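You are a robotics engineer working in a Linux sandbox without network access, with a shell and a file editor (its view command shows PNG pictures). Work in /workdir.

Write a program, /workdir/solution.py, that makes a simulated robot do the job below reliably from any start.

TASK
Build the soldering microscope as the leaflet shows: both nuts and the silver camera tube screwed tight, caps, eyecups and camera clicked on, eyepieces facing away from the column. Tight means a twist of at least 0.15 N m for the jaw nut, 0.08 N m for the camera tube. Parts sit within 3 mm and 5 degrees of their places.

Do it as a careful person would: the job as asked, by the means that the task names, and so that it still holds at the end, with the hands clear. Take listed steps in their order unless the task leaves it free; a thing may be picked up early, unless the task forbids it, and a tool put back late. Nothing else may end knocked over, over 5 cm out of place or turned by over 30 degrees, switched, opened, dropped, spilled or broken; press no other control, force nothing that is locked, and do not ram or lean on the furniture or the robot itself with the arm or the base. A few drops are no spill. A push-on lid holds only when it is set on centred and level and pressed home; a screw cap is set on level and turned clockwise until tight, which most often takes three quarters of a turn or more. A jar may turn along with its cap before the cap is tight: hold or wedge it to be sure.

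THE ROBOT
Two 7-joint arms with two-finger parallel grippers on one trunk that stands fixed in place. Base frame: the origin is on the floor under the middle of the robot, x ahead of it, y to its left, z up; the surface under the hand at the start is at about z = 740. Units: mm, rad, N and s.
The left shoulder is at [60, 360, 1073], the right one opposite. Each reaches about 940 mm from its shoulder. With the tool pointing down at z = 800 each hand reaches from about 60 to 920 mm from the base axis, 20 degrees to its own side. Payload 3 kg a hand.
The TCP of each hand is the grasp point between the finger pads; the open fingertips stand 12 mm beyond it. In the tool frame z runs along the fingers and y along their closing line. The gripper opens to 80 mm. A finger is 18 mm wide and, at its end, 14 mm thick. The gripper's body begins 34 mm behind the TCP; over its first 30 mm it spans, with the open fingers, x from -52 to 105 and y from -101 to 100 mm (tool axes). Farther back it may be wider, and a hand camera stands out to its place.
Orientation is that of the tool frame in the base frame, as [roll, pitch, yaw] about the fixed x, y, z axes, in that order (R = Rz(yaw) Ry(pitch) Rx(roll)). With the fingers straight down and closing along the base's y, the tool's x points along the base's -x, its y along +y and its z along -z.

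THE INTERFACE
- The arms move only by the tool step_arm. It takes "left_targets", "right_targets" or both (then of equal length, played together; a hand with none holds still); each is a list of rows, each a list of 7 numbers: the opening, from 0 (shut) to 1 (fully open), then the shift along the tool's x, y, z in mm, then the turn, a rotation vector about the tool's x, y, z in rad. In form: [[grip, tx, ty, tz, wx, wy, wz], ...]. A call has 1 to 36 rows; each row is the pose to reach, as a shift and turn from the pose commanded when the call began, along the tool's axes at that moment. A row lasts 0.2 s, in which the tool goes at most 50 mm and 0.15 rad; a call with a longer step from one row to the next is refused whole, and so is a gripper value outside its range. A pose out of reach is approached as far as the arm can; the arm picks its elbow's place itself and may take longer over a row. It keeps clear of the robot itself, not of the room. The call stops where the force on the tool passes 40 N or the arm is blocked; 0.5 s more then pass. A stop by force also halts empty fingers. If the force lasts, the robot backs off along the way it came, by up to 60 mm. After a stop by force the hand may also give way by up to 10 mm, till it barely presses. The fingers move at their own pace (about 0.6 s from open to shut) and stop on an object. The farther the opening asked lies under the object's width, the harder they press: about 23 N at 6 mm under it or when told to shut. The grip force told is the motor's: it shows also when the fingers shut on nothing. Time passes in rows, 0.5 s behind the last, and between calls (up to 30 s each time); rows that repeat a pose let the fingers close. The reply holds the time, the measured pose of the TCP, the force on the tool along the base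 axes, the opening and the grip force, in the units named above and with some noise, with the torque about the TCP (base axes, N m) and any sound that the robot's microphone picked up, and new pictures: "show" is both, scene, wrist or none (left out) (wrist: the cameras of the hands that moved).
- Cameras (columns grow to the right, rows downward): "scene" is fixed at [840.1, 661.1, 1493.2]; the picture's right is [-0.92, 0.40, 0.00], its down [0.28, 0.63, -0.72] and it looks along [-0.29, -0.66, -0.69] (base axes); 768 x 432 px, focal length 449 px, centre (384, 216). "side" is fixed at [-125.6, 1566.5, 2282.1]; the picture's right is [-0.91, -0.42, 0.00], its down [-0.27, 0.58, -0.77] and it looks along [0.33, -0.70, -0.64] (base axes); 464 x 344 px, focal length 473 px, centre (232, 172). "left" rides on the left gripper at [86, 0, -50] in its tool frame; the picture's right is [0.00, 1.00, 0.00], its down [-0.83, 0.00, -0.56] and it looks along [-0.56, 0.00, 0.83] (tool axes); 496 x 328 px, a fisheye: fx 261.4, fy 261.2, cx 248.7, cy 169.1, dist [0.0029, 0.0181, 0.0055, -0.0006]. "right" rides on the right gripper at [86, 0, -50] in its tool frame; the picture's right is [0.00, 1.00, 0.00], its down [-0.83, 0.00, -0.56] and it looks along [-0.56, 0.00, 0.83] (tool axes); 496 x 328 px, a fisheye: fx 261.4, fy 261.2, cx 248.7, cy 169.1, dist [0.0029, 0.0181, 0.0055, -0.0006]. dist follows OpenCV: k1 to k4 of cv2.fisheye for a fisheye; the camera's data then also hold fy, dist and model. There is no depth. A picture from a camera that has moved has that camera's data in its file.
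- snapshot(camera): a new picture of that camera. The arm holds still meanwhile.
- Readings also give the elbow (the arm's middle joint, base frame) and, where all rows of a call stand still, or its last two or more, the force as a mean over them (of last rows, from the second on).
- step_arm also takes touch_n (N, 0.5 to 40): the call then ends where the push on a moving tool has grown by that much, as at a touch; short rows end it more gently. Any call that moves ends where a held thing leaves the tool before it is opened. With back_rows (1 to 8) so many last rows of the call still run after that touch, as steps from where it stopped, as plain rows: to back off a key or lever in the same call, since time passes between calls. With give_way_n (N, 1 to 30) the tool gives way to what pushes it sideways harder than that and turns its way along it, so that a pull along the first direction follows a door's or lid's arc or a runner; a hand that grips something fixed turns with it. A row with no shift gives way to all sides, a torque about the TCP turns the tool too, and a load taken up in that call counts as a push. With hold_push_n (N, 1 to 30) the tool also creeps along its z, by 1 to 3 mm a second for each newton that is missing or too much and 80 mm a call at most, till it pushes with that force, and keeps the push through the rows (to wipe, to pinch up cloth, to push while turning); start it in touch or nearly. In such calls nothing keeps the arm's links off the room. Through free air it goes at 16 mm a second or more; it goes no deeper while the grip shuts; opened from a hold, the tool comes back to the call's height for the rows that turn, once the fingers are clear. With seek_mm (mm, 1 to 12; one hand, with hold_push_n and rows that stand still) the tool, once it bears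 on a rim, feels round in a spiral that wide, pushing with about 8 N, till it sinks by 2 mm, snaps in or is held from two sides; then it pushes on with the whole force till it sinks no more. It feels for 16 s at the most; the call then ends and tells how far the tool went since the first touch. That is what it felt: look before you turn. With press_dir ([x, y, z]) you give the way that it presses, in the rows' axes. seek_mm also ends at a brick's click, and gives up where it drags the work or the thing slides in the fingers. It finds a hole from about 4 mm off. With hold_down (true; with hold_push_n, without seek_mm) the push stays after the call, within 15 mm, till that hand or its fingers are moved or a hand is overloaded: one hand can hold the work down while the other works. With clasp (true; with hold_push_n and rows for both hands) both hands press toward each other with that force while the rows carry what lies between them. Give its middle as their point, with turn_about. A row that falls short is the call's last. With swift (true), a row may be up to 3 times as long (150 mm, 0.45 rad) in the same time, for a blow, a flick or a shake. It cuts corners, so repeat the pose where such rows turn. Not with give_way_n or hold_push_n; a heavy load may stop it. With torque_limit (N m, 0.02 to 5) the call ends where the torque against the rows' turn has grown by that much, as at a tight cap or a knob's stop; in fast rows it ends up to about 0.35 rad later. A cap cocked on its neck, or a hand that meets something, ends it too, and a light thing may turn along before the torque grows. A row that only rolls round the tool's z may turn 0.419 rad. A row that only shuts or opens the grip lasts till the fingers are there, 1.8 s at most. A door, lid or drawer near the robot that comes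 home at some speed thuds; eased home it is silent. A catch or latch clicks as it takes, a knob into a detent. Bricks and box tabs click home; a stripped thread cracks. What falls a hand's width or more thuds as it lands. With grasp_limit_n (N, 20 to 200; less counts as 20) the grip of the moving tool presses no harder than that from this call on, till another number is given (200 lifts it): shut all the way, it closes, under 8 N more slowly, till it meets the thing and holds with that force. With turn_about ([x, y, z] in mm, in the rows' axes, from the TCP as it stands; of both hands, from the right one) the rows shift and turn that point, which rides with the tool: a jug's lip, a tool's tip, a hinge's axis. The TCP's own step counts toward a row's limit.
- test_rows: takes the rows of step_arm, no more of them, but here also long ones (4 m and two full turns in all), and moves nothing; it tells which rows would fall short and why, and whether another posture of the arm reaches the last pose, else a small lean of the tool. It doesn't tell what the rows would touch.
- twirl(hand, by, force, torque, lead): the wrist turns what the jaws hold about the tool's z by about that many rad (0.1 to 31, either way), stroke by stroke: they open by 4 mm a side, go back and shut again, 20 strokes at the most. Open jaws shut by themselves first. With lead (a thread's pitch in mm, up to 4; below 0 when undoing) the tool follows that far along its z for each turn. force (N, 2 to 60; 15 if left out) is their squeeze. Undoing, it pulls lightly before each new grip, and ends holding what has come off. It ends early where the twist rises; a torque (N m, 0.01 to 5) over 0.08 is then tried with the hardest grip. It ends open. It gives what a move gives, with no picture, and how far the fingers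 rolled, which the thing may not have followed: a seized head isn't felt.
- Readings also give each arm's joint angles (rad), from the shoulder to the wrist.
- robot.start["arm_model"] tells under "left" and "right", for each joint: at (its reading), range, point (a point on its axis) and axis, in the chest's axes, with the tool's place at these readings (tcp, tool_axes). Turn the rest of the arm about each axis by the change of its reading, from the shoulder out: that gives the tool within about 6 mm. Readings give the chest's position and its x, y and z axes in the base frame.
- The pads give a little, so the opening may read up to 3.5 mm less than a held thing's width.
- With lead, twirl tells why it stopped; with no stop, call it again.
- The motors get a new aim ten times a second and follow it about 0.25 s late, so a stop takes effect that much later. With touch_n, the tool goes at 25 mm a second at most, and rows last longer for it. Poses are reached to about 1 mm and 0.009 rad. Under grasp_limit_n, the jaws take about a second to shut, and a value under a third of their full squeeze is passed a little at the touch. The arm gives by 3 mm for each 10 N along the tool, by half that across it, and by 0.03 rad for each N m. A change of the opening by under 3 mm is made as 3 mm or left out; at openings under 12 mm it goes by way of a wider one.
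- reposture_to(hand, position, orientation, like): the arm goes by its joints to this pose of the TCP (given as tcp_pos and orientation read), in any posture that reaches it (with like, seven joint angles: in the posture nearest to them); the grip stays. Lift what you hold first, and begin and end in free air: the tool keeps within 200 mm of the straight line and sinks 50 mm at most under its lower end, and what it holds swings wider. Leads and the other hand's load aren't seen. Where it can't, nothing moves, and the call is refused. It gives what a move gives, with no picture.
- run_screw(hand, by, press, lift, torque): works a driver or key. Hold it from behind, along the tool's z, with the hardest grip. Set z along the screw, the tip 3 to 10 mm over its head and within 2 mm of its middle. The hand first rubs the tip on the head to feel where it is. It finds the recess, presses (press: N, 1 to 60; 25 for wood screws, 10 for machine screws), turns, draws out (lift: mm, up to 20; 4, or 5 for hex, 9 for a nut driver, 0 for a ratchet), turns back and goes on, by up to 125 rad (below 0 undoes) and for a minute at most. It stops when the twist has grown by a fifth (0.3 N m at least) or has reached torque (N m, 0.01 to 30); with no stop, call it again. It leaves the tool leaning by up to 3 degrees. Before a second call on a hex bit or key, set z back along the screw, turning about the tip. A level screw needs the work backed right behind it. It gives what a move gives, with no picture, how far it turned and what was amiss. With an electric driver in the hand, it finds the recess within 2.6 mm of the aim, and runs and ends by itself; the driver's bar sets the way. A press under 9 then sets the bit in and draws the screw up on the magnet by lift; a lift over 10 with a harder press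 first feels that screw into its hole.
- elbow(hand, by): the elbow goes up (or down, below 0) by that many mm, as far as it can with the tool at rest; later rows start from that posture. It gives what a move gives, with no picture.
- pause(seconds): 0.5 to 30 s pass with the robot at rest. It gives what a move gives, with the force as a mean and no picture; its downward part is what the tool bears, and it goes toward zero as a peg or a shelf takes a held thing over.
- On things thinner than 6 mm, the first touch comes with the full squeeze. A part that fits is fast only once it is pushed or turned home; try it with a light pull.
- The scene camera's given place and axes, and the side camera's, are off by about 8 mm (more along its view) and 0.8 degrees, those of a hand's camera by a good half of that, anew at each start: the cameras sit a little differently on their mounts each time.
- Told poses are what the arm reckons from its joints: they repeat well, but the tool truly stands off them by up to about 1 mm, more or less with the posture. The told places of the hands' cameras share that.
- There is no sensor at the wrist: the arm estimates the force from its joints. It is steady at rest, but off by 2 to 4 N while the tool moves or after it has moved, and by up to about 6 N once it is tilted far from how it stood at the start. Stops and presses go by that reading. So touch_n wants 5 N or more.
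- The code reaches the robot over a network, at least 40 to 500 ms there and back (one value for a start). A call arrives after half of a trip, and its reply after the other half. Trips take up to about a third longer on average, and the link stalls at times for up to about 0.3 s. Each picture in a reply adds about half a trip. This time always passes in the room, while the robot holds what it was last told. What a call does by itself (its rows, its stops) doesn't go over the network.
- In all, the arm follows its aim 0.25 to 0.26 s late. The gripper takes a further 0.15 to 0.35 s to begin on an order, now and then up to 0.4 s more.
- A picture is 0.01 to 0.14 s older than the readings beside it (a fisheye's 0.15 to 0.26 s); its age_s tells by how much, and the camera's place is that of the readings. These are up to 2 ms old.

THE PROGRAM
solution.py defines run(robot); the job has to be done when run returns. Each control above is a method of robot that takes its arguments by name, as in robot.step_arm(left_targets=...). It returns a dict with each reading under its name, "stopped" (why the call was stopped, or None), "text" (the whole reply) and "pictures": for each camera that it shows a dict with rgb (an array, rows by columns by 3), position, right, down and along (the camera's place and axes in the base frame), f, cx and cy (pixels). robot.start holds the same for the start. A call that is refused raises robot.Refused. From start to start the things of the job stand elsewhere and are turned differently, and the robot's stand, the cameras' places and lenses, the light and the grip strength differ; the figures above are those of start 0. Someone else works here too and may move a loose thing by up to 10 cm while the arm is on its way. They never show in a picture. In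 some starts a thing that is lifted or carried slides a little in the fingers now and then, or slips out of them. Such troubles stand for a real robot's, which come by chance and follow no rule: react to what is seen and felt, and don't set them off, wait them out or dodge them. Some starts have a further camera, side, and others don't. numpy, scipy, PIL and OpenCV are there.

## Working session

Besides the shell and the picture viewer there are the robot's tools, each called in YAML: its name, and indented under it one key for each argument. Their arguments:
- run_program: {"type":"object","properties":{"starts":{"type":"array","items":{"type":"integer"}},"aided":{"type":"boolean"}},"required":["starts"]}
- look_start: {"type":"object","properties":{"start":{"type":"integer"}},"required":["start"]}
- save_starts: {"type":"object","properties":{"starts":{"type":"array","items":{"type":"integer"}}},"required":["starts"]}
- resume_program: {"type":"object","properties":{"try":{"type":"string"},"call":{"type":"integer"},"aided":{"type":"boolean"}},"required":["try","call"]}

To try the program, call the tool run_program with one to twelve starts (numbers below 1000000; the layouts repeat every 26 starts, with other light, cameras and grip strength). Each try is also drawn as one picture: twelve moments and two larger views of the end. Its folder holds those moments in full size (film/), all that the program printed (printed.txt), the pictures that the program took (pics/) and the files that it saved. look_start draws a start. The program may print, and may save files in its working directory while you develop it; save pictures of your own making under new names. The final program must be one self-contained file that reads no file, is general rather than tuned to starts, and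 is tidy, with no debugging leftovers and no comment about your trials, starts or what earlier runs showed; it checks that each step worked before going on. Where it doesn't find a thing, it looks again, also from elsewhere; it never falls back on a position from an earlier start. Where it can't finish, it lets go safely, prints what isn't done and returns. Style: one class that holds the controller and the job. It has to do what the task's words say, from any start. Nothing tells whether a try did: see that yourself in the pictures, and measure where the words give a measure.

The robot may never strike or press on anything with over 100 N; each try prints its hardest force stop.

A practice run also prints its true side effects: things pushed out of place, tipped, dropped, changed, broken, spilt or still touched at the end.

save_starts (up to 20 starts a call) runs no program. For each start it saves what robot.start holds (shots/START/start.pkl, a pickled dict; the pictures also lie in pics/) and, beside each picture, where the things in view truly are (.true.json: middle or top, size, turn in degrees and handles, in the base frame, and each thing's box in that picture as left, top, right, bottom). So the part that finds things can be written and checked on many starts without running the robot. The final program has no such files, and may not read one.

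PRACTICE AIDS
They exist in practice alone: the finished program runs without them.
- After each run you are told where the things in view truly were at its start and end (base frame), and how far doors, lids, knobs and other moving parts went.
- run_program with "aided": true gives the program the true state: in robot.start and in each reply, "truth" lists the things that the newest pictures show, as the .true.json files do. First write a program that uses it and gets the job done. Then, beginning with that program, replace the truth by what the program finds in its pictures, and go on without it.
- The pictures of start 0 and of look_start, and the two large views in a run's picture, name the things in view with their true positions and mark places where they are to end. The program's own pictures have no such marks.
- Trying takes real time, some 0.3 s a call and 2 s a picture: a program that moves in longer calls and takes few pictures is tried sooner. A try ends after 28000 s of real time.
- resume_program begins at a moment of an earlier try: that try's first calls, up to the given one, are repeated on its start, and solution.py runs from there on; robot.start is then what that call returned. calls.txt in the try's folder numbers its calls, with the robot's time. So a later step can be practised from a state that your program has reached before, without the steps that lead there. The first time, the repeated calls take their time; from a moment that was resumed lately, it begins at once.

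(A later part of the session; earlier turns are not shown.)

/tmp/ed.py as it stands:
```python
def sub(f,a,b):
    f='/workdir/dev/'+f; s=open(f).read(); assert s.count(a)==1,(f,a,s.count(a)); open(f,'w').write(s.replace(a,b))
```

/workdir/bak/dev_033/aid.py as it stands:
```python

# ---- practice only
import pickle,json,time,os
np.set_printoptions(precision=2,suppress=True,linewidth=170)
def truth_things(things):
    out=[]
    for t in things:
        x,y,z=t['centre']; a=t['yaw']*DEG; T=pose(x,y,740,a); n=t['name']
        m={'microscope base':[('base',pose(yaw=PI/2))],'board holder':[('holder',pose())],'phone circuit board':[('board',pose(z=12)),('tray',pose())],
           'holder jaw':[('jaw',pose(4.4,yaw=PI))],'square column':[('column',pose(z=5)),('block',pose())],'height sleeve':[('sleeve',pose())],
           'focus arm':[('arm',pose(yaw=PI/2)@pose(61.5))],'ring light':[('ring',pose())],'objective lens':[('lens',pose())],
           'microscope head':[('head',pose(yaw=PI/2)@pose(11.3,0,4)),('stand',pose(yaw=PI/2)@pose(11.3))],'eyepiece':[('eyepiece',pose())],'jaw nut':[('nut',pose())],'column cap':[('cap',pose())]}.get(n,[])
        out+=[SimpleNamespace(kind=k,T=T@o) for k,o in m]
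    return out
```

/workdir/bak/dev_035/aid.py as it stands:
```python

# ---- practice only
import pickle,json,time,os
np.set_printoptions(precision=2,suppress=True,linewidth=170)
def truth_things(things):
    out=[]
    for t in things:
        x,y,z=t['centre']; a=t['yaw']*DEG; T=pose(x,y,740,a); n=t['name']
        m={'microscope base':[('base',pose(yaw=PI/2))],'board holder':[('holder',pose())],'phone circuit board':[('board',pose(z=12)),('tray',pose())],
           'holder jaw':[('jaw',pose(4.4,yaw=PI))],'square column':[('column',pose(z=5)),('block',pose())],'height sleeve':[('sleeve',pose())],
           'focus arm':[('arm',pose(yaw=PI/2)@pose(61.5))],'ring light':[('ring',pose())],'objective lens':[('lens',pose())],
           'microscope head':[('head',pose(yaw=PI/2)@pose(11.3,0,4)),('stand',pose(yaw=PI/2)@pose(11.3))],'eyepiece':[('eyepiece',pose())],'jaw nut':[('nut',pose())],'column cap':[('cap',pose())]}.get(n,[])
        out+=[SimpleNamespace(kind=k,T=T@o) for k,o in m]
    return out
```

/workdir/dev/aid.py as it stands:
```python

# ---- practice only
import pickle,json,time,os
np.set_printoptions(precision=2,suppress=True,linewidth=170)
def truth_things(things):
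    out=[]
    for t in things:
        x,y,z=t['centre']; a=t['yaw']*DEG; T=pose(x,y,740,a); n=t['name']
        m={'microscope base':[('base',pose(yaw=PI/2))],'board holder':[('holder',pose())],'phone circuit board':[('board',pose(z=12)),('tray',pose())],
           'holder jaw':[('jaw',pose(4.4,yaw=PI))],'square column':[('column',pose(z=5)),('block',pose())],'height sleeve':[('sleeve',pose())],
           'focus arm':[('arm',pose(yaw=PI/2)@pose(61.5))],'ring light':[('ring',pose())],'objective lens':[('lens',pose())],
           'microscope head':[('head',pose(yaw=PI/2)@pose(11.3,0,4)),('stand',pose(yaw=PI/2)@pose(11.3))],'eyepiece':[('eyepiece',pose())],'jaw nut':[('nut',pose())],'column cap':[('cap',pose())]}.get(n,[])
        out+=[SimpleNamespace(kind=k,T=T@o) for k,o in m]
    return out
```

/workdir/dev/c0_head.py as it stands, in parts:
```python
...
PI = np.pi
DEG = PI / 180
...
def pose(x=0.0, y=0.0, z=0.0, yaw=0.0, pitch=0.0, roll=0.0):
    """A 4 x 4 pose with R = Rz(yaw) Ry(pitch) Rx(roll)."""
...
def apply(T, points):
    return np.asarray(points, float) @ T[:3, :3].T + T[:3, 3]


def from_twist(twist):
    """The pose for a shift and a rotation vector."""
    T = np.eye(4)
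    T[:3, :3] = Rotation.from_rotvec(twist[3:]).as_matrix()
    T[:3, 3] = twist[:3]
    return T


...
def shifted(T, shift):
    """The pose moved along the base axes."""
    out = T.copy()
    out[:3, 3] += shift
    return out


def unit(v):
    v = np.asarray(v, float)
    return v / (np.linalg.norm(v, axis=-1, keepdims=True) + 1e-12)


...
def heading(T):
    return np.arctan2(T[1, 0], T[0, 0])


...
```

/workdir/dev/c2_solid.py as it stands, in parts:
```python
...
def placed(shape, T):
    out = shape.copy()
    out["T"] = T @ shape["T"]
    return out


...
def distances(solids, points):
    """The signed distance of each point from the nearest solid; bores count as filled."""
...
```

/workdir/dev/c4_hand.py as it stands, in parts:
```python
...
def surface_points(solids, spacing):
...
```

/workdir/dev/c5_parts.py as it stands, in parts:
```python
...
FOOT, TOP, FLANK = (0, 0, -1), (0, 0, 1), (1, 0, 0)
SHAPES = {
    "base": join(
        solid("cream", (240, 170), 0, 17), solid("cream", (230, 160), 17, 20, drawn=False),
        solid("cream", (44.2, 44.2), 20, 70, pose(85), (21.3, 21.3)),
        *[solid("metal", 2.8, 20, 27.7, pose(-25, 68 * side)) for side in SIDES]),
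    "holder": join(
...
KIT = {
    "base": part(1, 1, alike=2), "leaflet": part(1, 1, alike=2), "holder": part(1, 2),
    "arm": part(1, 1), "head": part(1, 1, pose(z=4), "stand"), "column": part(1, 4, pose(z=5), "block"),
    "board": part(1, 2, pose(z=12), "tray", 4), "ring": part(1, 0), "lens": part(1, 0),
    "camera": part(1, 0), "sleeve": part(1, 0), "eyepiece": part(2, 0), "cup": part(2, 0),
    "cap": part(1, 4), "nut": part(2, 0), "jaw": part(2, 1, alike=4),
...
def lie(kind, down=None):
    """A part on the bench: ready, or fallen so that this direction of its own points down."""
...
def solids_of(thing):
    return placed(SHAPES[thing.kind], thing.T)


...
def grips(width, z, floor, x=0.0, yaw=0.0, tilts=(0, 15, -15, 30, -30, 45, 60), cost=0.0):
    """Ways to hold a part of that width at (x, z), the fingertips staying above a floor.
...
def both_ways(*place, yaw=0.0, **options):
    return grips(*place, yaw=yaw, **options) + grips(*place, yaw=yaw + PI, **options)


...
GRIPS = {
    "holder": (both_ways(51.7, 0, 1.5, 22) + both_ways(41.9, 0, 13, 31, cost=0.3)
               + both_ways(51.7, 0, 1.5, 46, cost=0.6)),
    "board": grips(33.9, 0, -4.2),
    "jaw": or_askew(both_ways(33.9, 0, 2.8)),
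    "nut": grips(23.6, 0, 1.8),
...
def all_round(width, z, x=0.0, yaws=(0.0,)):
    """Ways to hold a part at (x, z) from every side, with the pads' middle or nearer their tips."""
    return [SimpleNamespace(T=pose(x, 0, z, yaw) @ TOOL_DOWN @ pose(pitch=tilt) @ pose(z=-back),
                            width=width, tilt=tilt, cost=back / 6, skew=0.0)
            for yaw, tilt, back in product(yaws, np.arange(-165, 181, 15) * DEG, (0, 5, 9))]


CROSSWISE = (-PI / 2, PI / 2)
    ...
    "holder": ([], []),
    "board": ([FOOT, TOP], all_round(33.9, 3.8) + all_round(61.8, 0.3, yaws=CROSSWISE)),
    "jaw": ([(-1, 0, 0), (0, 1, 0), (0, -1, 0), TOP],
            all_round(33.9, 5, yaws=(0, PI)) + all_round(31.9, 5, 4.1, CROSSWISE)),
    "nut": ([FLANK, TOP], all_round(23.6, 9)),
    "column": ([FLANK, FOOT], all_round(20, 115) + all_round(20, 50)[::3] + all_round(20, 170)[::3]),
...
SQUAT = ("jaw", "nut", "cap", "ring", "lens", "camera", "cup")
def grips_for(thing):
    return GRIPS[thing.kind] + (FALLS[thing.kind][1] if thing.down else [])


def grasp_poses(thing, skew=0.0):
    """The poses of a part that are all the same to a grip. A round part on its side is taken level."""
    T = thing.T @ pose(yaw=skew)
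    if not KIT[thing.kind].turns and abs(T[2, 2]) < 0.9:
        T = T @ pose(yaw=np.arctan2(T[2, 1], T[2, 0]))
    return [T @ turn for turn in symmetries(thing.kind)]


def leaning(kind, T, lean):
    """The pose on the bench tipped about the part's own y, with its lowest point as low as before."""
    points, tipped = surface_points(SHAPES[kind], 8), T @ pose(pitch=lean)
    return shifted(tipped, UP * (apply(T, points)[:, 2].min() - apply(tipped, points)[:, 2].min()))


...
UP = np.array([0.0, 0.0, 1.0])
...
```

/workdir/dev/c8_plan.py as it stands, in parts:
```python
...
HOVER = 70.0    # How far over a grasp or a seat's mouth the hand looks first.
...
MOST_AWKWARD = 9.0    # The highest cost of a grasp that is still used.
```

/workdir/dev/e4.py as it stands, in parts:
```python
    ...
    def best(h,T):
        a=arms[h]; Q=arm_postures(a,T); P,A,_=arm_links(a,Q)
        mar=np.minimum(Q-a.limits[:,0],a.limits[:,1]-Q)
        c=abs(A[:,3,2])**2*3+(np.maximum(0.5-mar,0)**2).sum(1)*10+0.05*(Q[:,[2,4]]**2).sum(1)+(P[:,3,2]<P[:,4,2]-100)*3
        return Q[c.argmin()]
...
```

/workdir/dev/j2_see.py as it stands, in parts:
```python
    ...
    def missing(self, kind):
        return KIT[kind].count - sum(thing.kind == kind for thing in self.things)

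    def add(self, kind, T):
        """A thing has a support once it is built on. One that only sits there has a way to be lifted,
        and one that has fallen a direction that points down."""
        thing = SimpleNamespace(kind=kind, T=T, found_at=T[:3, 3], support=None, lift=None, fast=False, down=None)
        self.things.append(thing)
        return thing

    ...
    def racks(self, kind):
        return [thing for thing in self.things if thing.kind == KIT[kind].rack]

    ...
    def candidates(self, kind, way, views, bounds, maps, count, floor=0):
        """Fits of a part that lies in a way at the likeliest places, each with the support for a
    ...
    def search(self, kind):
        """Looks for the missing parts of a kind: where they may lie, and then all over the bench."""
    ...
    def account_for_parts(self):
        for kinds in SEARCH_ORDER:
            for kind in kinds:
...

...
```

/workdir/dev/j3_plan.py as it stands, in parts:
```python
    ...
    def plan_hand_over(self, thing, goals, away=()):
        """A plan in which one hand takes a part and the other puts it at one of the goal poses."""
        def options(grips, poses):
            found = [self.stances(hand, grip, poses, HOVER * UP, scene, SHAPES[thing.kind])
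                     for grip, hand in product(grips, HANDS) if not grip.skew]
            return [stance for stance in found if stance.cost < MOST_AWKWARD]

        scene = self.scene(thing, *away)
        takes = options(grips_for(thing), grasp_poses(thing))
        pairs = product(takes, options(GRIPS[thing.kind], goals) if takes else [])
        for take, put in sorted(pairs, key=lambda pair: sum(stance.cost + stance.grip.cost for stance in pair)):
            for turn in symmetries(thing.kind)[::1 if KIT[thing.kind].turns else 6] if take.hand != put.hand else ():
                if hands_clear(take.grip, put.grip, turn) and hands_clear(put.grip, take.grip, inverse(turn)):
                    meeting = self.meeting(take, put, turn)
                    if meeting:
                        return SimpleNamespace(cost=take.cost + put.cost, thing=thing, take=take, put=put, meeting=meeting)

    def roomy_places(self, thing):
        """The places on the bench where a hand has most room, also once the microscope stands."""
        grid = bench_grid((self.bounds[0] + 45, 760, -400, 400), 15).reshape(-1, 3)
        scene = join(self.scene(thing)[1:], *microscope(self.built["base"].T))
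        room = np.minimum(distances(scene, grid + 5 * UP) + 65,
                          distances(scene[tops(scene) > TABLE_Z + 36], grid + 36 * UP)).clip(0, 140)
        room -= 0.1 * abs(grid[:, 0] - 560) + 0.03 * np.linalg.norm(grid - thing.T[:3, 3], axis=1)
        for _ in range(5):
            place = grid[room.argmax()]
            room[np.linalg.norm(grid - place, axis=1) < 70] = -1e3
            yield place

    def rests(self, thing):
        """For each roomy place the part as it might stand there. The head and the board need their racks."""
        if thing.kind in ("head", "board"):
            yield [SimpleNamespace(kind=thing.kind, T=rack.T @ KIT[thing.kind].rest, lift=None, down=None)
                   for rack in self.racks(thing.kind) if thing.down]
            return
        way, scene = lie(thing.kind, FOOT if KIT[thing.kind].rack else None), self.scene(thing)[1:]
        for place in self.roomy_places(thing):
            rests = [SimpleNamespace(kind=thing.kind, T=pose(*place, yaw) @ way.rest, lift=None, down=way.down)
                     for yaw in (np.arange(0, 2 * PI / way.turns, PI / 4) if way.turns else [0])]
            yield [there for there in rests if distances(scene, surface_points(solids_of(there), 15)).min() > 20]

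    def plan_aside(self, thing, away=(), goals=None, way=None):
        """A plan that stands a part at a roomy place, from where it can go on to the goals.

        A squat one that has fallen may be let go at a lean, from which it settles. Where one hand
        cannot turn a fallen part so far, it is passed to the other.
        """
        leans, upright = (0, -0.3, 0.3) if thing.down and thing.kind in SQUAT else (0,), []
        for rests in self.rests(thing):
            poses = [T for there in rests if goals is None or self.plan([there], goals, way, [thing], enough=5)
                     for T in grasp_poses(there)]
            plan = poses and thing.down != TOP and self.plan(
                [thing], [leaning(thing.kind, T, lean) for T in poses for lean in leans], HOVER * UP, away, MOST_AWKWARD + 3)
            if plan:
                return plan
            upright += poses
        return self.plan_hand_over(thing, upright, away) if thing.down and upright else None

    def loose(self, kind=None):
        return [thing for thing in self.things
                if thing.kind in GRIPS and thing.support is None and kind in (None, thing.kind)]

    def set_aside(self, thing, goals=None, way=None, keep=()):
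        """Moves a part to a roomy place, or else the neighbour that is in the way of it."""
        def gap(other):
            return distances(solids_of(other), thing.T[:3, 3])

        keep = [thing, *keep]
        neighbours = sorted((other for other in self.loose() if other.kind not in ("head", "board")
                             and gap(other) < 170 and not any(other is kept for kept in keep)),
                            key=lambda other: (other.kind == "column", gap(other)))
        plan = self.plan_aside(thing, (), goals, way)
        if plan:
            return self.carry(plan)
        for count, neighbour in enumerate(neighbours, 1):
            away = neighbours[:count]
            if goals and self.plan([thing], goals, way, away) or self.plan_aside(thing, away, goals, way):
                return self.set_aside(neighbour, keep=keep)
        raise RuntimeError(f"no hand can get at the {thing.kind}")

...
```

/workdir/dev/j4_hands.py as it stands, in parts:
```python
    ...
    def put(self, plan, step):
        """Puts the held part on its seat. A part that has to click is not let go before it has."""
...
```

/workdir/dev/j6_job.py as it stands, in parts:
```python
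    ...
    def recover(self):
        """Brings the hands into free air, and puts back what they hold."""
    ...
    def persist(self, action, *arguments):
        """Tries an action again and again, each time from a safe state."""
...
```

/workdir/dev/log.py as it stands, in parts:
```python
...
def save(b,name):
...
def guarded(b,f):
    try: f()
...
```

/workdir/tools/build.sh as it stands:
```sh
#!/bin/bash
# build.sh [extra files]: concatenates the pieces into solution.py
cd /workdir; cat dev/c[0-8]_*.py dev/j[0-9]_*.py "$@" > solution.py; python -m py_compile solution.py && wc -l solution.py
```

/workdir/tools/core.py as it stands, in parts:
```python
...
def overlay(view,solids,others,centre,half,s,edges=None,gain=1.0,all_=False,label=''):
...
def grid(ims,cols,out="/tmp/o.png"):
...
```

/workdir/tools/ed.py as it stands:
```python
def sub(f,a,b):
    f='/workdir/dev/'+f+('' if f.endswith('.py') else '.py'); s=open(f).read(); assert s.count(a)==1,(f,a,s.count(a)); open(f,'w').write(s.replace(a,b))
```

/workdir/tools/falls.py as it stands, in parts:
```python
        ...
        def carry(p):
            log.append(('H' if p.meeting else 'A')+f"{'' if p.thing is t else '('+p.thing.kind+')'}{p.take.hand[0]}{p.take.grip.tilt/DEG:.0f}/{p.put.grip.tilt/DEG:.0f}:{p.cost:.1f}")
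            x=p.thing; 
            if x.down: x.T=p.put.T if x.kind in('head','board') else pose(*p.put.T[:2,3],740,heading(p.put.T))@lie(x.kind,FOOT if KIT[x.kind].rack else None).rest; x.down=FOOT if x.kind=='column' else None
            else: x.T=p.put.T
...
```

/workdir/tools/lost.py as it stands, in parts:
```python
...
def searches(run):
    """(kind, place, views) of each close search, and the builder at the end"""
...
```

```bash
cd /workdir; export OMP_NUM_THREADS=1 OPENBLAS_NUM_THREADS=1; cat > /tmp/e.py <<'E'
exec(open('/workdir/tools/ed.py').read())
sub('j3_plan','''        room -= 0.1 * abs(grid[:, 0] - 560) + 0.03 * np.linalg.norm(grid - thing.T[:3, 3], axis=1)
''','''        far = np.linalg.norm(grid - thing.T[:3, 3], axis=1)
        room -= 0.1 * abs(grid[:, 0] - 560) + 0.03 * far + 100 * (far < 100)
''')
sub('j3_plan','''options(GRIPS[thing.kind], goals) if takes''','''options(grips_for(thing), goals) if takes''')
a=open('/workdir/dev/j3_plan.py').read()
i,j=a.index('    def rests('),a.index('    def plan_aside(')
a=a[:i]+'''    def rests(self, thing, down):
        """For each roomy place the part as it might lie there, in each turn for which there is room."""
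        way, scene = lie(thing.kind, down), self.scene(thing)[1:]
        for place in self.roomy_places(thing):
            rests = [SimpleNamespace(kind=thing.kind, T=pose(*place, yaw) @ way.rest, lift=None, down=down)
                     for yaw in (np.arange(0, 2 * PI / way.turns, PI / 4) if way.turns else [0])]
            yield [there for there in rests if distances(scene, surface_points(solids_of(there), 15)).min() > 20]

    def upright_rests(self, thing):
        """The same for the part upright. The head and the board can only go back on their racks."""
        if thing.kind not in ("head", "board"):
            return self.rests(thing, FOOT if KIT[thing.kind].rack else None)
        return [[SimpleNamespace(kind=thing.kind, T=rack.T @ KIT[thing.kind].rest, lift=None, down=None)]
                for rack in self.racks(thing.kind) if thing.down]

'''+a[j:]
open('/workdir/dev/j3_plan.py','w').write(a)
sub('j3_plan','''        for rests in self.rests(thing):
''','''        for rests in self.upright_rests(thing):
''')
sub('j3_plan','''    def loose(self''','''    def plan_shift(self, thing, away=()):
        """A plan that takes a fallen part as it lies to a roomy place, in a chance turn."""
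        for rests in filter(None, self.rests(thing, thing.down)):
            poses = [T for there in self.chance.choice(rests, 3) for T in grasp_poses(there)]
            plan = self.plan([thing], poses, HOVER * UP, away, MOST_AWKWARD + 3)
            if plan:
                return plan

    def loose(self''')
sub('j3_plan','''        """Moves a part to a roomy place, or else the neighbour that is in the way of it."""
        def gap(other):
            return distances(solids_of(other), thing.T[:3, 3])

''','''        """Moves a part to a roomy place, or else the neighbour that is in the way of it."""
        def gap(other):
            return distances(solids_of(other), thing.T[:3, 3])

        def plan_without(away):
            if thing.down in (None, FOOT):
                return self.plan_aside(thing, away, goals, way) or thing.down and self.plan_shift(thing, away)
            return self.plan_shift(thing, away)

''')
sub('j3_plan','''        plan = self.plan_aside(thing, (), goals, way)
        if plan:
            return self.carry(plan)
        for count, neighbour in enumerate(neighbours, 1):
            away = neighbours[:count]
            if goals and self.plan([thing], goals, way, away) or self.plan_aside(thing, away, goals, way):
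''','''        plan = plan_without([])
        if plan:
            return self.carry(plan)
        for count, neighbour in enumerate(neighbours, 1):
            if goals and self.plan([thing], goals, way, neighbours[:count]) or plan_without(neighbours[:count]):
''')
E
python /tmp/e.py; python - <<'E'
s=open('/workdir/tools/falls.py').read()
s=s.replace("if x.down: x.T=p.put.T if","if x.down and (p.put.T[2,2]<0.9): x.T=p.put.T; log[-1]='S'+log[-1][1:]\n            elif x.down: x.T=p.put.T if").replace("x.down=FOOT if x.kind=='column' else None","x.down=FOOT if x.kind=='column' or (x.kind in('head','board') and p.put.T[2,3]<743) else None")
open('/workdir/tools/falls.py','w').write(s)
E
(timeout 570 python tools/falls.py 035_start116 board jaw arm cap > /tmp/f1.txt 2>&1 &  timeout 570 python tools/falls.py 035_start114 board jaw cap arm head > /tmp/f2.txt 2>&1; wait); cat /tmp/f1.txt; echo; cat /tmp/f2.txt
```

```text
board F ok3.2 0s | T Hr180/0:1.4 ok1.9 5s
jaw (-1,0,0) Sl-75/-75:2.3 Al-45/-45:5.5 ok1.3 22s | (0,1,0) A(sleeve)l0/0:0.1 Sl90/90:0.5 Sr75/75:2.1 Sr75/75:2.1 Sr75/75:2.1 Sr-60/-60:2.6 FAIL 143s | (0,-1,0) Hr135/0:2.0 ok1.3 20s | T A(sleeve)l0/0:0.1 Hl180/0:1.2 ok1.3 22s
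arm (-0.31,0,0.95) Hl-165/-15:0.7 ok1.9 15s | (0.1,0.84,-0.53) FAIL 6s | (0.1,-0.84,-0.53) FAIL 6s
cap (1,0,0) Ar-45/-45:3.7 ok1.0 2s | T Hr180/0:0.9 ok1.0 9s

board F FAIL 17s | T Hl180/0:1.4 ok2.0 6s
jaw (-1,0,0) Al-45/-45:5.6 ok1.4 2s | (0,1,0) Hl135/0:1.1 ok1.4 25s | (0,-1,0) Hl135/0:1.6 ok1.4 21s | T Hr180/0:1.1 ok1.4 11s
arm (-0.31,0,0.95) Hl-165/0:0.5 ok1.9 19s | (0.1,0.84,-0.53) FAIL 9s | (0.1,-0.84,-0.53) FAIL 9s
cap (1,0,0) Hl-120/0:2.8 ok1.0 11s | T Hl180/0:1.6 ok1.0 9s
head (-0.94,0,-0.35) Sr-90/-90:2.9 Ar-30/-30:4.1 ok0.1 23s | (0.34,0.92,-0.19) Hl105/15:5.3 ok0.1 14s | (0.34,-0.92,-0.19) Sr105/105:4.0 Hl105/15:2.5 ok0.1 34s | (0.98,0,-0.21) Sr105/105:4.7 Hl-105/0:2.4 ok0.1 46s | F ok1.0 2s
```

```bash
cd /workdir; export OMP_NUM_THREADS=1 OPENBLAS_NUM_THREADS=1; cat > /tmp/e.py <<'E'
exec(open('/workdir/tools/ed.py').read())
sub('j3_plan','''poses = [T for there in self.chance.choice(rests, 3) for T in grasp_poses(there)]
            plan = self.plan([thing], poses, HOVER * UP, away, MOST_AWKWARD + 3)''','''plan = self.plan([thing], grasp_poses(self.chance.choice(rests)), HOVER * UP, away, MOST_AWKWARD + 3)''')
sub('c5_parts','''def leaning(kind, T, lean):
    """The pose on the bench tipped about the part's own y, with its lowest point as low as before."""
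    points, tipped = surface_points(SHAPES[kind], 8), T @ pose(pitch=lean)
    return shifted(tipped, UP * (apply(T, points)[:, 2].min() - apply(tipped, points)[:, 2].min()))
''','''def landings(thing, T):
    """The poses in which a part may be let go so that it settles at a pose. A squat one that has
    fallen on its side need not be turned back all the way."""
    if thing.kind not in SQUAT or thing.down in (None, FOOT):
        return [T]
    points = surface_points(SHAPES[thing.kind], 8)
    tipped = [T @ from_twist(np.r_[0, 0, 0, lean * unit(np.cross(thing.down, FOOT))]) for lean in (0, -0.3, 0.3)]
    return [shifted(each, UP * (apply(T, points)[:, 2].min() - apply(each, points)[:, 2].min())) for each in tipped]
''')
sub('j3_plan','''        A squat one that has fallen may be let go at a lean, from which it settles. Where one hand
        cannot turn a fallen part so far, it is passed to the other.
        """
        leans, upright = (0, -0.3, 0.3) if thing.down and thing.kind in SQUAT else (0,), []
''','''        Where one hand cannot turn a fallen part so far, it is passed to the other.
        """
        upright = []
''')
sub('j3_plan','''[leaning(thing.kind, T, lean) for T in poses for lean in leans]''','''[each for T in poses for each in landings(thing, T)]''')
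sub('c5_parts','''all_round(33.9, 3.8) + all_round(61.8, 0.3, yaws=CROSSWISE)),''','''grips(33.9, 0, 0.8, cost=1.0) + all_round(61.8, 0.3, yaws=CROSSWISE)),''')
sub('c5_parts','''all_round(33.9, 5, yaws=(0, PI)) + all_round(31.9, 5, 4.1, CROSSWISE)),''','''all_round(33.9, 5, yaws=(0, PI)) + all_round(31.9, 5, 4.1, CROSSWISE)
            + both_ways(31.9, 0, 0.5, 4.1, yaw=PI / 2, tilts=(45, 60), cost=0.5)),''')
E
python /tmp/e.py; (timeout 570 python tools/falls.py 035_start116 board jaw nut cap > /tmp/f1.txt 2>&1 &  timeout 570 python tools/falls.py 035_start114 board jaw cup > /tmp/f2.txt 2>&1; wait); cat /tmp/f1.txt; echo; cat /tmp/f2.txt
```

```text
board F ok2.7 1s | T Hr180/0:1.4 ok1.9 4s
jaw (-1,0,0) Sl-75/-75:2.3 Al-45/-45:5.5 ok1.3 22s | (0,1,0) A(sleeve)l0/0:0.1 Sl90/90:0.7 Hr135/0:1.5 ok1.3 63s | (0,-1,0) Hr135/0:2.0 ok1.3 21s | T A(sleeve)l0/0:0.1 Hl180/0:1.2 ok1.3 25s
nut (1,0,0) Al-45/-45:4.5 ok0.9 7s | T Hl180/-15:2.1 ok0.9 26s
cap (1,0,0) Al60/60:4.0 ok1.0 2s | T Hr180/0:0.9 ok1.0 10s

board F ok4.0 0s | T Hl180/0:1.4 ok2.0 5s
jaw (-1,0,0) Al-45/-45:5.6 ok1.4 2s | (0,1,0) Ar60/60:4.7 ok1.4 2s | (0,-1,0) Al-45/-45:4.2 ok1.4 2s | T Hr180/0:1.1 ok1.4 11s
cup (0.98,0,-0.2) Ar60/60:1.2 ok0.4 9s | T Hr180/0:1.7 ok0.4 53s
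```

```bash
cd /workdir; cat > dev/r4.py <<'E'
TESTS=[('nut',TOP),('cup',TOP),('jaw',TOP)]
def topple(b,t,down):
    rests=[r for rs in b.rests(t,down) for r in rs[::2]][:8]; poses=[T for r in rests for T in grasp_poses(r)]
    t.down=down; goals=poses if down==TOP else poses
    plan=(down!=TOP and b.plan([t],poses,HOVER*UP,most=12)) or b.plan_hand_over(t,poses)
    if not plan: t.down=None; raise RuntimeError('no plan to topple')
    b.carry(plan)
def run(robot):
    b=MB(robot)
    def go():
        b.persist(b.survey); b.account_for_parts()
        for kind,down in TESTS:
            try:
                b.recover(); t=min(b.loose(kind),key=lambda t:t.T[0,3]); save(b,f'{kind}{down}'); old=[x for x in b.things if x is not t]
                topple(b,t,down); print(f'\n{kind}{down} #{NC[0]}',end=' ')
                for k in range(4):
                    b.search(kind); t=[x for x in b.loose(kind) if not any(x is o for o in old)][0]
                    print(f'found {t.down} {t.T[:3,3].round().astype(int)} #{NC[0]}',end='; ')
                    if t.down in(None,FOOT): break
                    plan=b.plan_aside(t); print('H' if plan and plan.meeting else 'A' if plan else 'S',end=' ')
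                    b.carry(plan) if plan else b.set_aside(t)
            except (RuntimeError,LookupError) as e:
                print(kind,'FAILED',e,end='; ')
                if b.missing(kind): b.add(kind,pose(2000,0,0))
        b.persist(b.rest); print()
    guarded(b,go)
E
tools/build.sh dev/aid.py dev/log.py dev/r4.py
```

```text
2499 solution.py
```

run_program:
  starts: [0]

```text
start 0: the program ran to its end; ended at 662 s after 250 calls; force stops 1, the hardest at 40 N; side effects: none; picture: runs/036_start0/film.png
truly, at the start (base frame, mm): microscope base middle [581.0, -29.0, 775.0], turned -87.0 degrees; board holder middle [540.0, 263.0, 758.0], turned 55.0 degrees; phone circuit board middle [411.0, 151.0, 754.0], turned -99.0 degrees; holder jaw middle [541.0, 398.0, 745.0], turned 149.0 degrees; holder jaw middle [562.0, 145.0, 745.0], turned -2.0 degrees; square column middle [672.0, 153.0, 845.0], turned -84.0 degrees; height sleeve middle [376.0, -44.0, 775.0], turned -113.0 degrees; focus arm middle [817.0, 225.0, 769.0], turned 118.0 degrees; ring light middle [663.0, -347.0, 758.0], turned -34.0 degrees; objective lens middle [523.0, -427.0, 754.0], turned -87.0 degrees; microscope head middle [659.0, -211.0, 806.0], turned -75.0 degrees; eyepiece middle [780.0, 29.0, 763.0], turned -21.0 degrees; eyepiece middle [407.0, -263.0, 763.0], turned -179.0 degrees; jaw nut middle [565.0, -313.0, 747.0], turned 55.0 degrees; jaw nut middle [456.0, -268.0, 747.0], turned -110.0 degrees; column cap middle [493.0, 129.0, 748.0], turned 97.0 degrees
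truly, at the end (base frame, mm): microscope base middle [581.0, -29.0, 775.0], turned -87.0 degrees; board holder middle [540.0, 263.0, 758.0], turned 55.0 degrees; phone circuit board middle [411.0, 151.0, 754.0], turned -99.0 degrees; holder jaw middle [405.0, 260.0, 745.0], turned 90.0 degrees; holder jaw middle [562.0, 145.0, 745.0], turned -2.0 degrees; square column middle [672.0, 153.0, 845.0], turned -84.0 degrees; height sleeve middle [376.0, -44.0, 775.0], turned -113.0 degrees; focus arm middle [817.0, 225.0, 769.0], turned 118.0 degrees; ring light middle [663.0, -347.0, 758.0], turned -34.0 degrees; objective lens middle [523.0, -427.0, 754.0], turned -87.0 degrees; microscope head middle [659.0, -211.0, 806.0], turned -75.0 degrees; eyepiece middle [780.0, 29.0, 763.0], turned -21.0 degrees; eyepiece middle [407.0, -263.0, 763.0], turned -179.0 degrees; jaw nut middle [565.0, -313.0, 747.0], turned 55.0 degrees; jaw nut middle [466.0, 335.0, 747.0], turned 99.0 degrees; column cap middle [493.0, 129.0, 748.0], turned 97.0 degrees

nut(0, 0, 1) #106 found (0, 0, 1) [ 508 -354  754] #114; H found None [465 335 740] #155; 
cup(0, 0, 1) #186 found (0, 0, 1) [ 511 -355  757] #194; H cup FAILED the right hand stopped short: stopped in row 1 (right hand): the force on the tool passed its limit at 40 N (the readings are from after the stop); the commanded pose is now the measured one; 
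jaw(0, 0, 1) #232 found None [405 265 739] #249; 
#52 SEARCH ['jaw'] [537. 400.]; #64 SEARCH ['jaw'] [565. 145.]; #93 ASIDE nut [ 509. -355.]; #106 SEARCH ['nut'] [ 509. -355.]; #134 ASIDE nut [464. 335.]; #147 SEARCH ['nut'] [464. 335.]; #174 ASIDE cup [ 509. -355.]; #186 SEARCH ['cup'] [ 509. -355.]; #221 ASIDE jaw [404. 264.]; #232 SEARCH ['jaw'] [404. 259.]
calls 250 clock 662.0 cpu 184
```

```bash
cd /workdir; cat tools/tr.sh; tools/tr.sh 036_start0 78 106 200 | cut -c1-210; echo ...; tools/tr.sh 036_start0 160 176 | cut -c1-200; echo ...; tools/tr.sh 036_start0 194 250 | cut -c1-260
```

```text
#!/bin/bash
# tr.sh run from to : trace between call numbers
awk -v a=$2 -v b=$3 '/^  #[0-9]+ /{n=substr($1,2)+0} n>=a&&n<=b' runs/$1/trace.txt | sed -e 's/  */ /g' -e 's/ t=[0-9.]*//' -e 's/step_ //' -e "s/\['show'\]/L/" -e 's/\[\] //' -e 's/ err \[.*//' -e 's/stops so far.*//' -e 's/the commanded pose.*//' | cut -c1-${4:-170}
 #78 l ['touch_n'] p=[ 455.7 -268.2 756. ] F=[ 1.5 -0.2 0.6] Tz=-0.12 w=33.9 g=0.0 
 #79 l p=[ 455.5 -268. 755.8] F=[1.2 0. 0.1] Tz=-0.06 w=23.1 g=23.3 
 #80 l p=[ 455.9 -268. 771.1] F=[ 0.8 -1.3 -2. ] Tz=-0.15 w=23.1 g=22.7 
 #81 l p=[ 456.5 -268.2 825.9] F=[ 0.9 -0.6 -0.8] Tz=-0.06 w=23.1 g=23.4 
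 #82 l L p=[ 456.5 -268.3 825.9] F=[ 0.5 -0.4 -0.7] Tz=-0.1 w=23.1 g=23.0 
 [3] gauge nut sup 0.61 seen 66 move [-0.03 -0. -0. -0.05 -0.03 -0.01]
 [4] gauge nut sup 0.64 seen 63 move [-0.28 -0.01 0.16 -0.05 -0.32 -0.01]
 [5] gauge nut sup 0.64 seen 63 move [-0.31 -0.01 0.19 -0.05 -0.41 -0.01]
 #83 repos l p=[ 456.9 -268.1 899.7] F=[ 1.6 0.1 -0.7] Tz=0.03 w=23.1 g=23.3 
 #84 repos l p=[436.3 -14.5 993.9] F=[ 1.4 -3.1 -2.4] Tz=-0.31 w=23.1 g=22.4 
 #85 l L p=[436.1 -14.7 993.9] F=[ 1.3 -3. -2.4] Tz=-0.29 w=23.1 g=22.2 
 [6] gauge nut sup 0.64 seen 55 move [-0.01 -0.02 0.05 -0.01 0.06 -0. ]
 [7] gauge nut sup 0.65 seen 55 move [-0.34 -0.03 0.45 -0.02 -0.38 -0. ]
 [8] gauge nut sup 0.65 seen 55 move [-0.38 -0.03 0.51 -0.02 -0.58 -0. ]
 #86 l p=[ 444.7 -101.2 1018.1] F=[ 2.3 -1.4 -2.9] Tz=-0.39 w=23.1 g=23.3 
 #87 repos r p=[ 481. -198.1 1038.9] F=[ 3.5 -3.6 2.8] Tz=0.25 w=80.1 g=0.0 
 #88 r p=[ 460.1 -143.1 1026.7] F=[ 4.5 -3. 1.9] Tz=0.4 w=33.6 g=0.1 
 #89 r ['touch_n'] p=[ 450.5 -115. 1021. ] F=[ 3.9 -4.9 2.8] Tz=0.09 w=33.6 g=0.0 
 #90 r p=[ 450.3 -115.2 1020.9] F=[ 3.3 -4.9 2.7] Tz=0.11 w=23.1 g=23.2 
 #91 l p=[ 444.8 -100.9 1018.3] F=[ 2.2 -3. -2. ] Tz=-0.22 w=33.3 g=0.1 
 #92 l p=[ 443.7 -86.2 1014.1] F=[ 2. -3.6 -3.3] Tz=-0.17 w=33.3 g=0.1 
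 #93 l p=[435.6 -15.9 994.5] F=[ 2. -3. -3.] Tz=-0.26 w=33.3 g=0.0 
* ASIDE nut [ 509. -355.]
 #94 repos l p=[ 330. 409.9 1299.5] F=[ 0.6 -0.5 -0.9] Tz=0.04 w=33.3 g=0.0 
 #96 repos r p=[ 455. -264.1 864.6] F=[ 3. -0.2 1.6] Tz=0.24 w=23.1 g=23.4 
 #97 repos r p=[ 509.6 -355.1 824.2] F=[ 0.4 1.1 -1.6] Tz=0.0 w=23.1 g=22.9 
 #98 r L p=[ 509.6 -355. 824.4] F=[ 0.5 1.3 -1.5] Tz=0.0 w=23.1 g=23.0 
 [9] gauge nut sup 0.53 seen 46 move [ 0.1 0.08 0.03 -0.04 -0.16 -0. ]
 [10] gauge nut sup 0.61 seen 47 move [ 1.28 0.19 -0.67 -0.07 -0.14 0. ]
 [11] gauge nut sup 0.62 seen 46 move [ 1.45 0.18 -0.81 -0.07 -0.05 0. ]
 #99 r ['touch_n'] p=[ 509.3 -354.8 792. ] F=[ 0.5 -0.8 0.9] Tz=0.04 w=23.1 g=22.5 
 #100 r ['touch_n'] p=[ 509.3 -354.7 780.2] F=[ 1.2 -2.1 1.3] Tz=0.04 w=23.1 g=23.0 
 #101 r ['touch_n'] p=[ 509.3 -354.2 762. ] F=[0.7 0. 1.4] Tz=0.11 w=23.1 g=22.9 
 #102 r ['touch_n'] p=[ 508.9 -355. 753.6] F=[ 0.2 -0.3 1.8] Tz=0.08 w=23.1 g=22.8 stopped in row 9 (right hand): touch
 #103 r p=[ 508.9 -354.9 753.6] F=[ 0.1 -0.1 1.8] Tz=0.09 w=23.1 g=23.1 
 #104 r p=[ 508.9 -354.9 753.6] F=[ 0.1 -0.2 1.7] Tz=0.08 w=33.0 g=0.1 
 #105 r p=[ 508.9 -354.5 769.1] F=[ 1.3 -0.4 -1.6] Tz=0.02 w=33.0 g=0.0 
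 #106 r p=[ 509.2 -355.3 823.9] F=[ 1.6 0.1 -0.4] Tz=-0.05 w=33.0 g=0.0 
* SEARCH ['nut'] [ 509. -355.]
...
 #160 l p=[ 474.6 -187.1 756.3] F=[ 2.9 -1.1 0.6] Tz=-0.16 w=23.1 g=4.9 
 #161 l p=[ 474.1 -186.6 770.2] F=[ 1.6 -0.7 -1.3] Tz=-0.03 w=22.8 g=5.0 
 #162 l p=[ 474.1 -186.3 824.7] F=[ 1. -0.5 -0.9] Tz=-0.03 w=22.8 g=5.3 
 #163 l L p=[ 474.2 -186.4 824.9] F=[ 1.5 -1. -0.8] Tz=-0.05 w=22.8 g=5.0 
 [27] gauge cup sup 0.42 seen 155 move [ 0.07 0.01 -0.12 -0.04 0.04 0. ]
 [28] gauge cup sup 0.45 seen 162 move [ 1.13 0.04 -1.15 0.06 0.88 -0. ]
 [29] gauge cup sup 0.45 seen 163 move [ 1.24 0.04 -1.26 0.08 1.08 -0. ]
 #164 repos l p=[ 567.1 93.7 1235. ] F=[ 0.9 -2.5 -2.3] Tz=-0.03 w=22.8 g=5.1 
 #165 l L p=[ 567.3 93.5 1234.6] F=[ 0.4 -2. -3.5] Tz=0.02 w=22.8 g=5.0 
 [30] gauge cup sup 0.44 seen 122 move [ 0.08 -0.09 -0.1 -0.01 0.24 -0. ]
 [31] gauge cup sup 0.53 seen 123 move [ 1.51 -0.09 -1.35 0.06 1.2 -0. ]
 [32] gauge cup sup 0.55 seen 118 move [ 1.62 -0.08 -1.45 0.07 1.32 -0.01]
 #166 l p=[ 611.2 16. 1241.8] F=[ 0.8 -1.5 -1.3] Tz=0.02 w=22.8 g=5.1 
 #167 repos r p=[ 661.2 -71.7 1250.4] F=[ 2.7 -3.4 1.8] Tz=0.07 w=33.0 g=0.0 
 #168 r p=[ 631.7 -20.5 1244.9] F=[ 4.4 -3.9 0.5] Tz=0.02 w=60.0 g=0.0 
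 #169 r ['touch_n'] p=[ 617.6 6.3 1242.5] F=[ 3.1 -4. 1.9] Tz=-0.09 w=60.0 g=0.1 
 #170 r p=[ 617. 6.1 1242.6] F=[ 2.1 -2.4 2.7] Tz=-0.02 w=18.6 g=14.9 
 #171 l p=[ 611.6 15.7 1241.2] F=[ 0.6 -2.6 -3.2] Tz=0.11 w=45.6 g=0.0 stopped in row 2 (right hand): the held thing left the tool; 
 #172 l p=[ 611.7 15.7 1241.2] F=[ 0.6 -2.6 -3.3] Tz=0.11 w=45.6 g=0.1 
 #173 l p=[ 603.9 28.8 1239.8] F=[ 0.6 -3.2 -2.4] Tz=0.12 w=45.6 g=0.0 
 #174 l p=[ 566.7 93. 1233.8] F=[ 1.9 -2.5 -3.1] Tz=-0.08 w=45.6 g=0.2 
* ASIDE cup [ 509. -355.]
 #175 repos l p=[ 329.6 410.4 1300.1] F=[ 1.3 -2. -1.1] Tz=-0.03 w=45.6 g=0.2 
 #176 repos r p=[ 509.1 -355.1 899.6] F=[1.8 0.9 0. ] Tz=-0.01 w=23.1 g=5.8 
...
 #194 r L p=[ 505.9 -365.1 853.2] F=[-0.7 1.7 -0.7] Tz=-0.14 w=46.2 g=0.0 
 cand cup 511,-355,0d(0,0,1):0.63/412 394,-346,0d(0.98,0,-0.2):0.12/232 538,-211,20d(0,0,1):0.02/213 515,-406,0d(0.98,0,-0.2):0.01/154 499,-423,0d(0.98,0,-0.2):0.01/127
* pick cup [ 511.43 -355.15 756.91] right 180 [0. 0. 4.] 0.0 1.2 0.4
 #195 repos r p=[ 511. -354.8 822.7] F=[0.8 1.2 0.7] Tz=0.03 w=46.2 g=0.0 
 #196 r L p=[ 511. -355. 822.8] F=[0.6 0.9 0.4] Tz=0.03 w=46.2 g=0.1 
 [36] pick cup sup 0.60 seen 120 move [-0.45 0.05 0.25 0.01 0.05 0. ]
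 #197 r L p=[ 510.7 -355.5 777.7] F=[ 1.4 -0.6 0.6] Tz=-0.03 w=46.2 g=0.0 
 [37] pick cup sup 0.61 seen 153 move [-0.36 -0.41 0.04 0.22 -0.27 -0. ]
 [38] pick cup sup 0.61 seen 275 move [ 0.13 0.16 0.03 -0.01 -0.02 0. ]
 #198 r ['touch_n'] p=[ 510.7 -355.5 753.1] F=[-0.2 -0.9 1.4] Tz=0.01 w=46.2 g=0.1 
 #199 r p=[ 510.5 -355.6 753.2] F=[-0.2 0.9 0.4] Tz=0.06 w=18.9 g=15.5 
 #200 r p=[ 510.4 -355.6 753.1] F=[-0.3 1.1 0.4] Tz=0.06 w=45.6 g=0.0 
 #201 r p=[ 510.5 -355.1 768.3] F=[ 1.5 -0.2 -2.1] Tz=-0.05 w=45.6 g=0.0 
 #202 r p=[ 510.1 -355.8 822.6] F=[ 1. 0.1 -1. ] Tz=-0.05 w=45.6 g=0.0 
== before jaw(0, 0, 1) call 202 clock 549.9 cpu 164
* pick jaw [536.82 400.31 739.81] left 0 [ 0. 0. 14.8] 0.0 0.5 0.6
 #203 repos r p=[ 329.8 -369.8 1300.4] F=[ 1.2 -0.8 0.1] Tz=-0.08 w=45.6 g=0.0 
 #204 repos l p=[536.9 400.2 824.1] F=[ 2.1 -0.6 -0.1] Tz=-0.01 w=45.6 g=0.0 
 #205 l L p=[537. 400.3 824.5] F=[ 1.9 -0.6 0.1] Tz=0.0 w=45.6 g=0.0 
 [39] pick jaw sup 0.67 seen 64 move [-0.03 0.35 -0.19 0.1 0.06 -0.17]
 #206 l L p=[536.7 400.8 779.6] F=[ 1.5 -1. -1.3] Tz=0.06 w=45.6 g=0.0 
 [40] pick jaw sup 0.64 seen 74 move [ 0.05 0.2 -0.1 0.02 -0.07 -0.31]
 [41] pick jaw sup 0.67 seen 138 move [ 0.18 -0.18 -0.2 0.16 -0.23 0.36]
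 #207 l ['touch_n'] p=[537.4 400.8 754.2] F=[ 1.9 -0.5 1. ] Tz=0.06 w=45.6 g=0.1 
 #208 l p=[537.4 400.9 754.2] F=[ 1.8 -0.6 1. ] Tz=0.06 w=33.6 g=23.4 
 #209 l p=[537.1 400.8 768.9] F=[ 1. -1.3 -1.6] Tz=0.01 w=33.6 g=23.4 
 #210 l p=[536.9 401.2 824.8] F=[ 1.6 -0.3 -1.3] Tz=0.05 w=33.6 g=23.0 
 #211 l L p=[537.1 400.9 824.8] F=[ 1.1 -0.3 -1.1] Tz=0.07 w=33.6 g=22.7 
 [42] gauge jaw sup 0.55 seen 84 move [-0.02 0.01 0. 0.1 -0.38 -0.08]
 [43] gauge jaw sup 0.65 seen 82 move [-0.62 -0. 0.2 0.13 -2.38 -0.11]
 [44] gauge jaw sup 0.65 seen 80 move [-0.74 -0. 0.28 0.13 -2.49 -0.11]
 #212 repos l p=[ 438.6 181.8 1148.8] F=[ 1.2 -2.7 -1.4] Tz=-0.47 w=33.6 g=22.9 
 #213 l L p=[ 438.6 182. 1148.9] F=[ 1.4 -2.2 -2.2] Tz=-0.41 w=33.6 g=22.8 
 [45] gauge jaw sup 0.57 seen 79 move [-0.16 0.01 -0.07 0.09 -0.05 -0.1 ]
 [46] gauge jaw sup 0.61 seen 71 move [-1.08 -0.02 0.21 0.11 0.05 -0.05]
 [47] gauge jaw sup 0.61 seen 77 move [-1.13 -0.02 0.25 0.11 0.09 -0.05]
 #214 l p=[ 429. 93.2 1134.9] F=[ 3.2 -1.2 -3.2] Tz=-0.36 w=33.6 g=22.8 
 #215 repos r p=[ 420.5 -14.6 1121.6] F=[ 2. -4.1 2.5] Tz=0.32 w=45.6 g=0.2 
 #216 r p=[ 426.3 44.4 1131.2] F=[ 0.8 -3.5 0.9] Tz=0.04 w=41.7 g=0.0 
 #217 r ['touch_n'] p=[ 429.6 74.7 1135. ] F=[ 0.5 -6. 3.4] Tz=0.17 w=41.7 g=0.1 
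 #218 r p=[ 429.5 74.6 1134.7] F=[-0.7 -4.8 3.5] Tz=0.15 w=31.2 g=22.8 
 #219 l p=[ 429.5 93.3 1135.1] F=[ 2.1 -2.4 -2.7] Tz=-0.36 w=43.8 g=0.0 
 #220 l p=[ 430.4 108. 1137.2] F=[ 2.2 -3.2 -2.3] Tz=-0.53 w=43.8 g=0.1 
 #221 l p=[ 438.2 181.7 1148.9] F=[ 2.5 -3.2 -2.5] Tz=-0.42 w=43.8 g=0.1 
* ASIDE jaw [404. 264.]
 #222 repos l p=[ 330.1 410. 1300.1] F=[ 1.7 -0.5 -0.4] Tz=0.1 w=43.8 g=0.0 
 #223 repos r p=[404.5 259.3 823.5] F=[ 0.7 0.2 -0.6] Tz=-0.03 w=31.2 g=22.9 
 #224 r L p=[404.4 259.3 823.6] F=[ 0.8 0.3 -0.4] Tz=-0.03 w=31.2 g=22.5 
 [48] gauge jaw sup 0.31 seen 64 move [-0.05 0.13 -0.07 -0.03 -0.64 0.1 ]
 [49] gauge jaw sup 0.52 seen 61 move [-1.92 0.36 0.37 -0.1 -0.52 0.12]
 [50] gauge jaw sup 0.52 seen 63 move [-2.09 0.34 0.48 -0.1 -0.59 0.14]
* slid jaw [-2.1 0.5 -0.6]
 #225 r ['touch_n'] p=[406.9 260.4 792.5] F=[ 0.3 -0.4 1.3] Tz=-0.05 w=31.2 g=23.2 
 #226 r ['touch_n'] p=[406. 259.7 781. ] F=[0.7 0.5 1.1] Tz=-0.04 w=31.2 g=23.1 
 #227 r ['touch_n'] p=[405.7 260.3 762.4] F=[ 0.2 -0.8 1.3] Tz=0.05 w=31.2 g=23.0 
 #228 r ['touch_n'] p=[405.8 260.5 753.4] F=[ 0. -1.5 -0.4] Tz=0.1 w=31.2 g=23.4 
 #229 r p=[405.4 259.8 753.4] F=[0.1 0. 0.1] Tz=-0.01 w=31.2 g=23.1 
 #230 r p=[405.4 259.8 753.4] F=[-0.1 -0.1 -0.5] Tz=0.0 w=42.3 g=0.1 
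 #231 r p=[405.6 259.3 768.4] F=[ 0.1 0.1 -3.1] Tz=0.02 w=42.3 g=0.0 
 #232 r p=[406. 259.9 823.7] F=[ 1.1 -0.3 -2.1] Tz=-0.03 w=42.3 g=0.1 
* SEARCH ['jaw'] [404. 259.]
 #233 repos r p=[ 549.1 -89.3 1159.3] F=[ 0.3 0.3 -0.8] Tz=-0.02 w=42.3 g=0.0 
 #234 repos r p=[ 330. -369.3 1299.5] F=[ 1.6 0.2 -1.4] Tz=-0.15 w=42.3 g=0.0 
 #235 repos l p=[402.3 271.5 849.9] F=[ 0.9 -0.4 -0.2] Tz=-0.01 w=43.8 g=0.0 
 #236 l L p=[402.3 271.7 849.9] F=[ 1. -0.5 -0.3] Tz=-0.01 w=43.8 g=0.0 
 #237 repos l p=[429.5 251.7 847. ] F=[ 1.1 -1.7 -0.1] Tz=-0.04 w=43.8 g=0.0 
 #238 l L p=[429.3 251.9 847. ] F=[ 0.9 -1.4 -0.1] Tz=-0.03 w=43.8 g=0.1 
 #240 repos l p=[445.9 322.2 879.2] F=[ 1. 0.3 -0.4] Tz=-0.07 w=43.8 g=0.0 
 #242 repos l p=[423.8 309.5 869.5] F=[ 1.8 1.3 -0.5] Tz=0.04 w=43.8 g=0.0 
 #244 repos l p=[403.1 292.7 859. ] F=[ 2.2 -0.8 -0.3] Tz=-0.01 w=43.8 g=0.0 
 #246 l p=[371.4 268.5 845.4] F=[ 1.1 -0.5 -1.1] Tz=0.0 w=43.8 g=0.1 
 #247 l L p=[371.5 268.7 845.5] F=[ 0.9 -0.3 -0.9] Tz=0.02 w=43.8 g=0.0 
 #248 repos l p=[395.7 249.2 849.6] F=[ 1.2 0.1 -0.6] Tz=0.01 w=43.8 g=0.1 
 #249 l L p=[395.7 249.2 849.7] F=[ 1.5 0.4 -0.6] Tz=0.01 w=43.8 g=0.1 
 cand jaw 405,265,-1:0.41/224 472,251,4d(-1,0,0):0.33/190 486,221,19d(0,0,1):0.21/196 482,266,-1d(0,1,0):0.24/87 444,141,-2d(0,0,1):0.23/84
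== before rest call 249 clock 643.5 cpu 184
 #250 repos l p=[ 330.1 409.7 1299.7] F=[ 1.6 -0.3 -1.6] Tz=-0.04 w=43.8 g=0.0 
== before end call 250 clock 662.0 cpu 184
```

```bash
cd /workdir; export OMP_NUM_THREADS=1 OPENBLAS_NUM_THREADS=1; cat > /tmp/a.py <<'E'
exec(open('/workdir/tools/lost.py').read())
b,S,views=searches('036_start0'); kind,p,L=S[-1]; V=views(L); print(kind,p,len(V))
t=[t for t in b.things if t.kind=='jaw'][-1]; b.things=[x for x in b.things if x is not t]
bounds=np.repeat(p[:2],2)+[-40,40,-40,40]; sc=b.scene(); best={}
for down in (None,TOP):
    I=list(b.candidates('jaw',lie('jaw',down),V,bounds,{},3)); print(down,[(i.T[:3,3].round(1),round(heading(i.T)/DEG),round(i.support,2),round(i.seen),round(i.rival,2)) for i in I]); best[down]=max(I,key=evidence)
ims=[]
for v in V: ims.append(overlay(v,None,None,best[None].T[:3,3],40,4))
for d in best:
    for v in V: ims.append(overlay(v,placed(best[d].shape,best[d].T),sc,best[None].T[:3,3],40,4))
grid(ims,len(V))
E
python /tmp/a.py
```

```text
jaw [404. 259. 740.] 4
None [(array([404.8, 264.8, 739.4]), 90, np.float64(0.38), 224, np.float64(0.33)), (array([405.4, 232.8, 739.5]), 90, np.float64(0.18), 213, np.float64(0.11)), (array([375.9, 260.6, 739.7]), 1, np.float64(0.15), 226, np.float64(0.08))]
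(0, 0, 1) [(array([405. , 260.5, 738.7]), -90, np.float64(0.39), 152, np.float64(0.37)), (array([404.6, 228.2, 738.7]), 90, np.float64(0.18), 149, np.float64(0.17)), (array([372.4, 256.9, 741. ]), -179, np.float64(0.11), 162, np.float64(0.11))]
```

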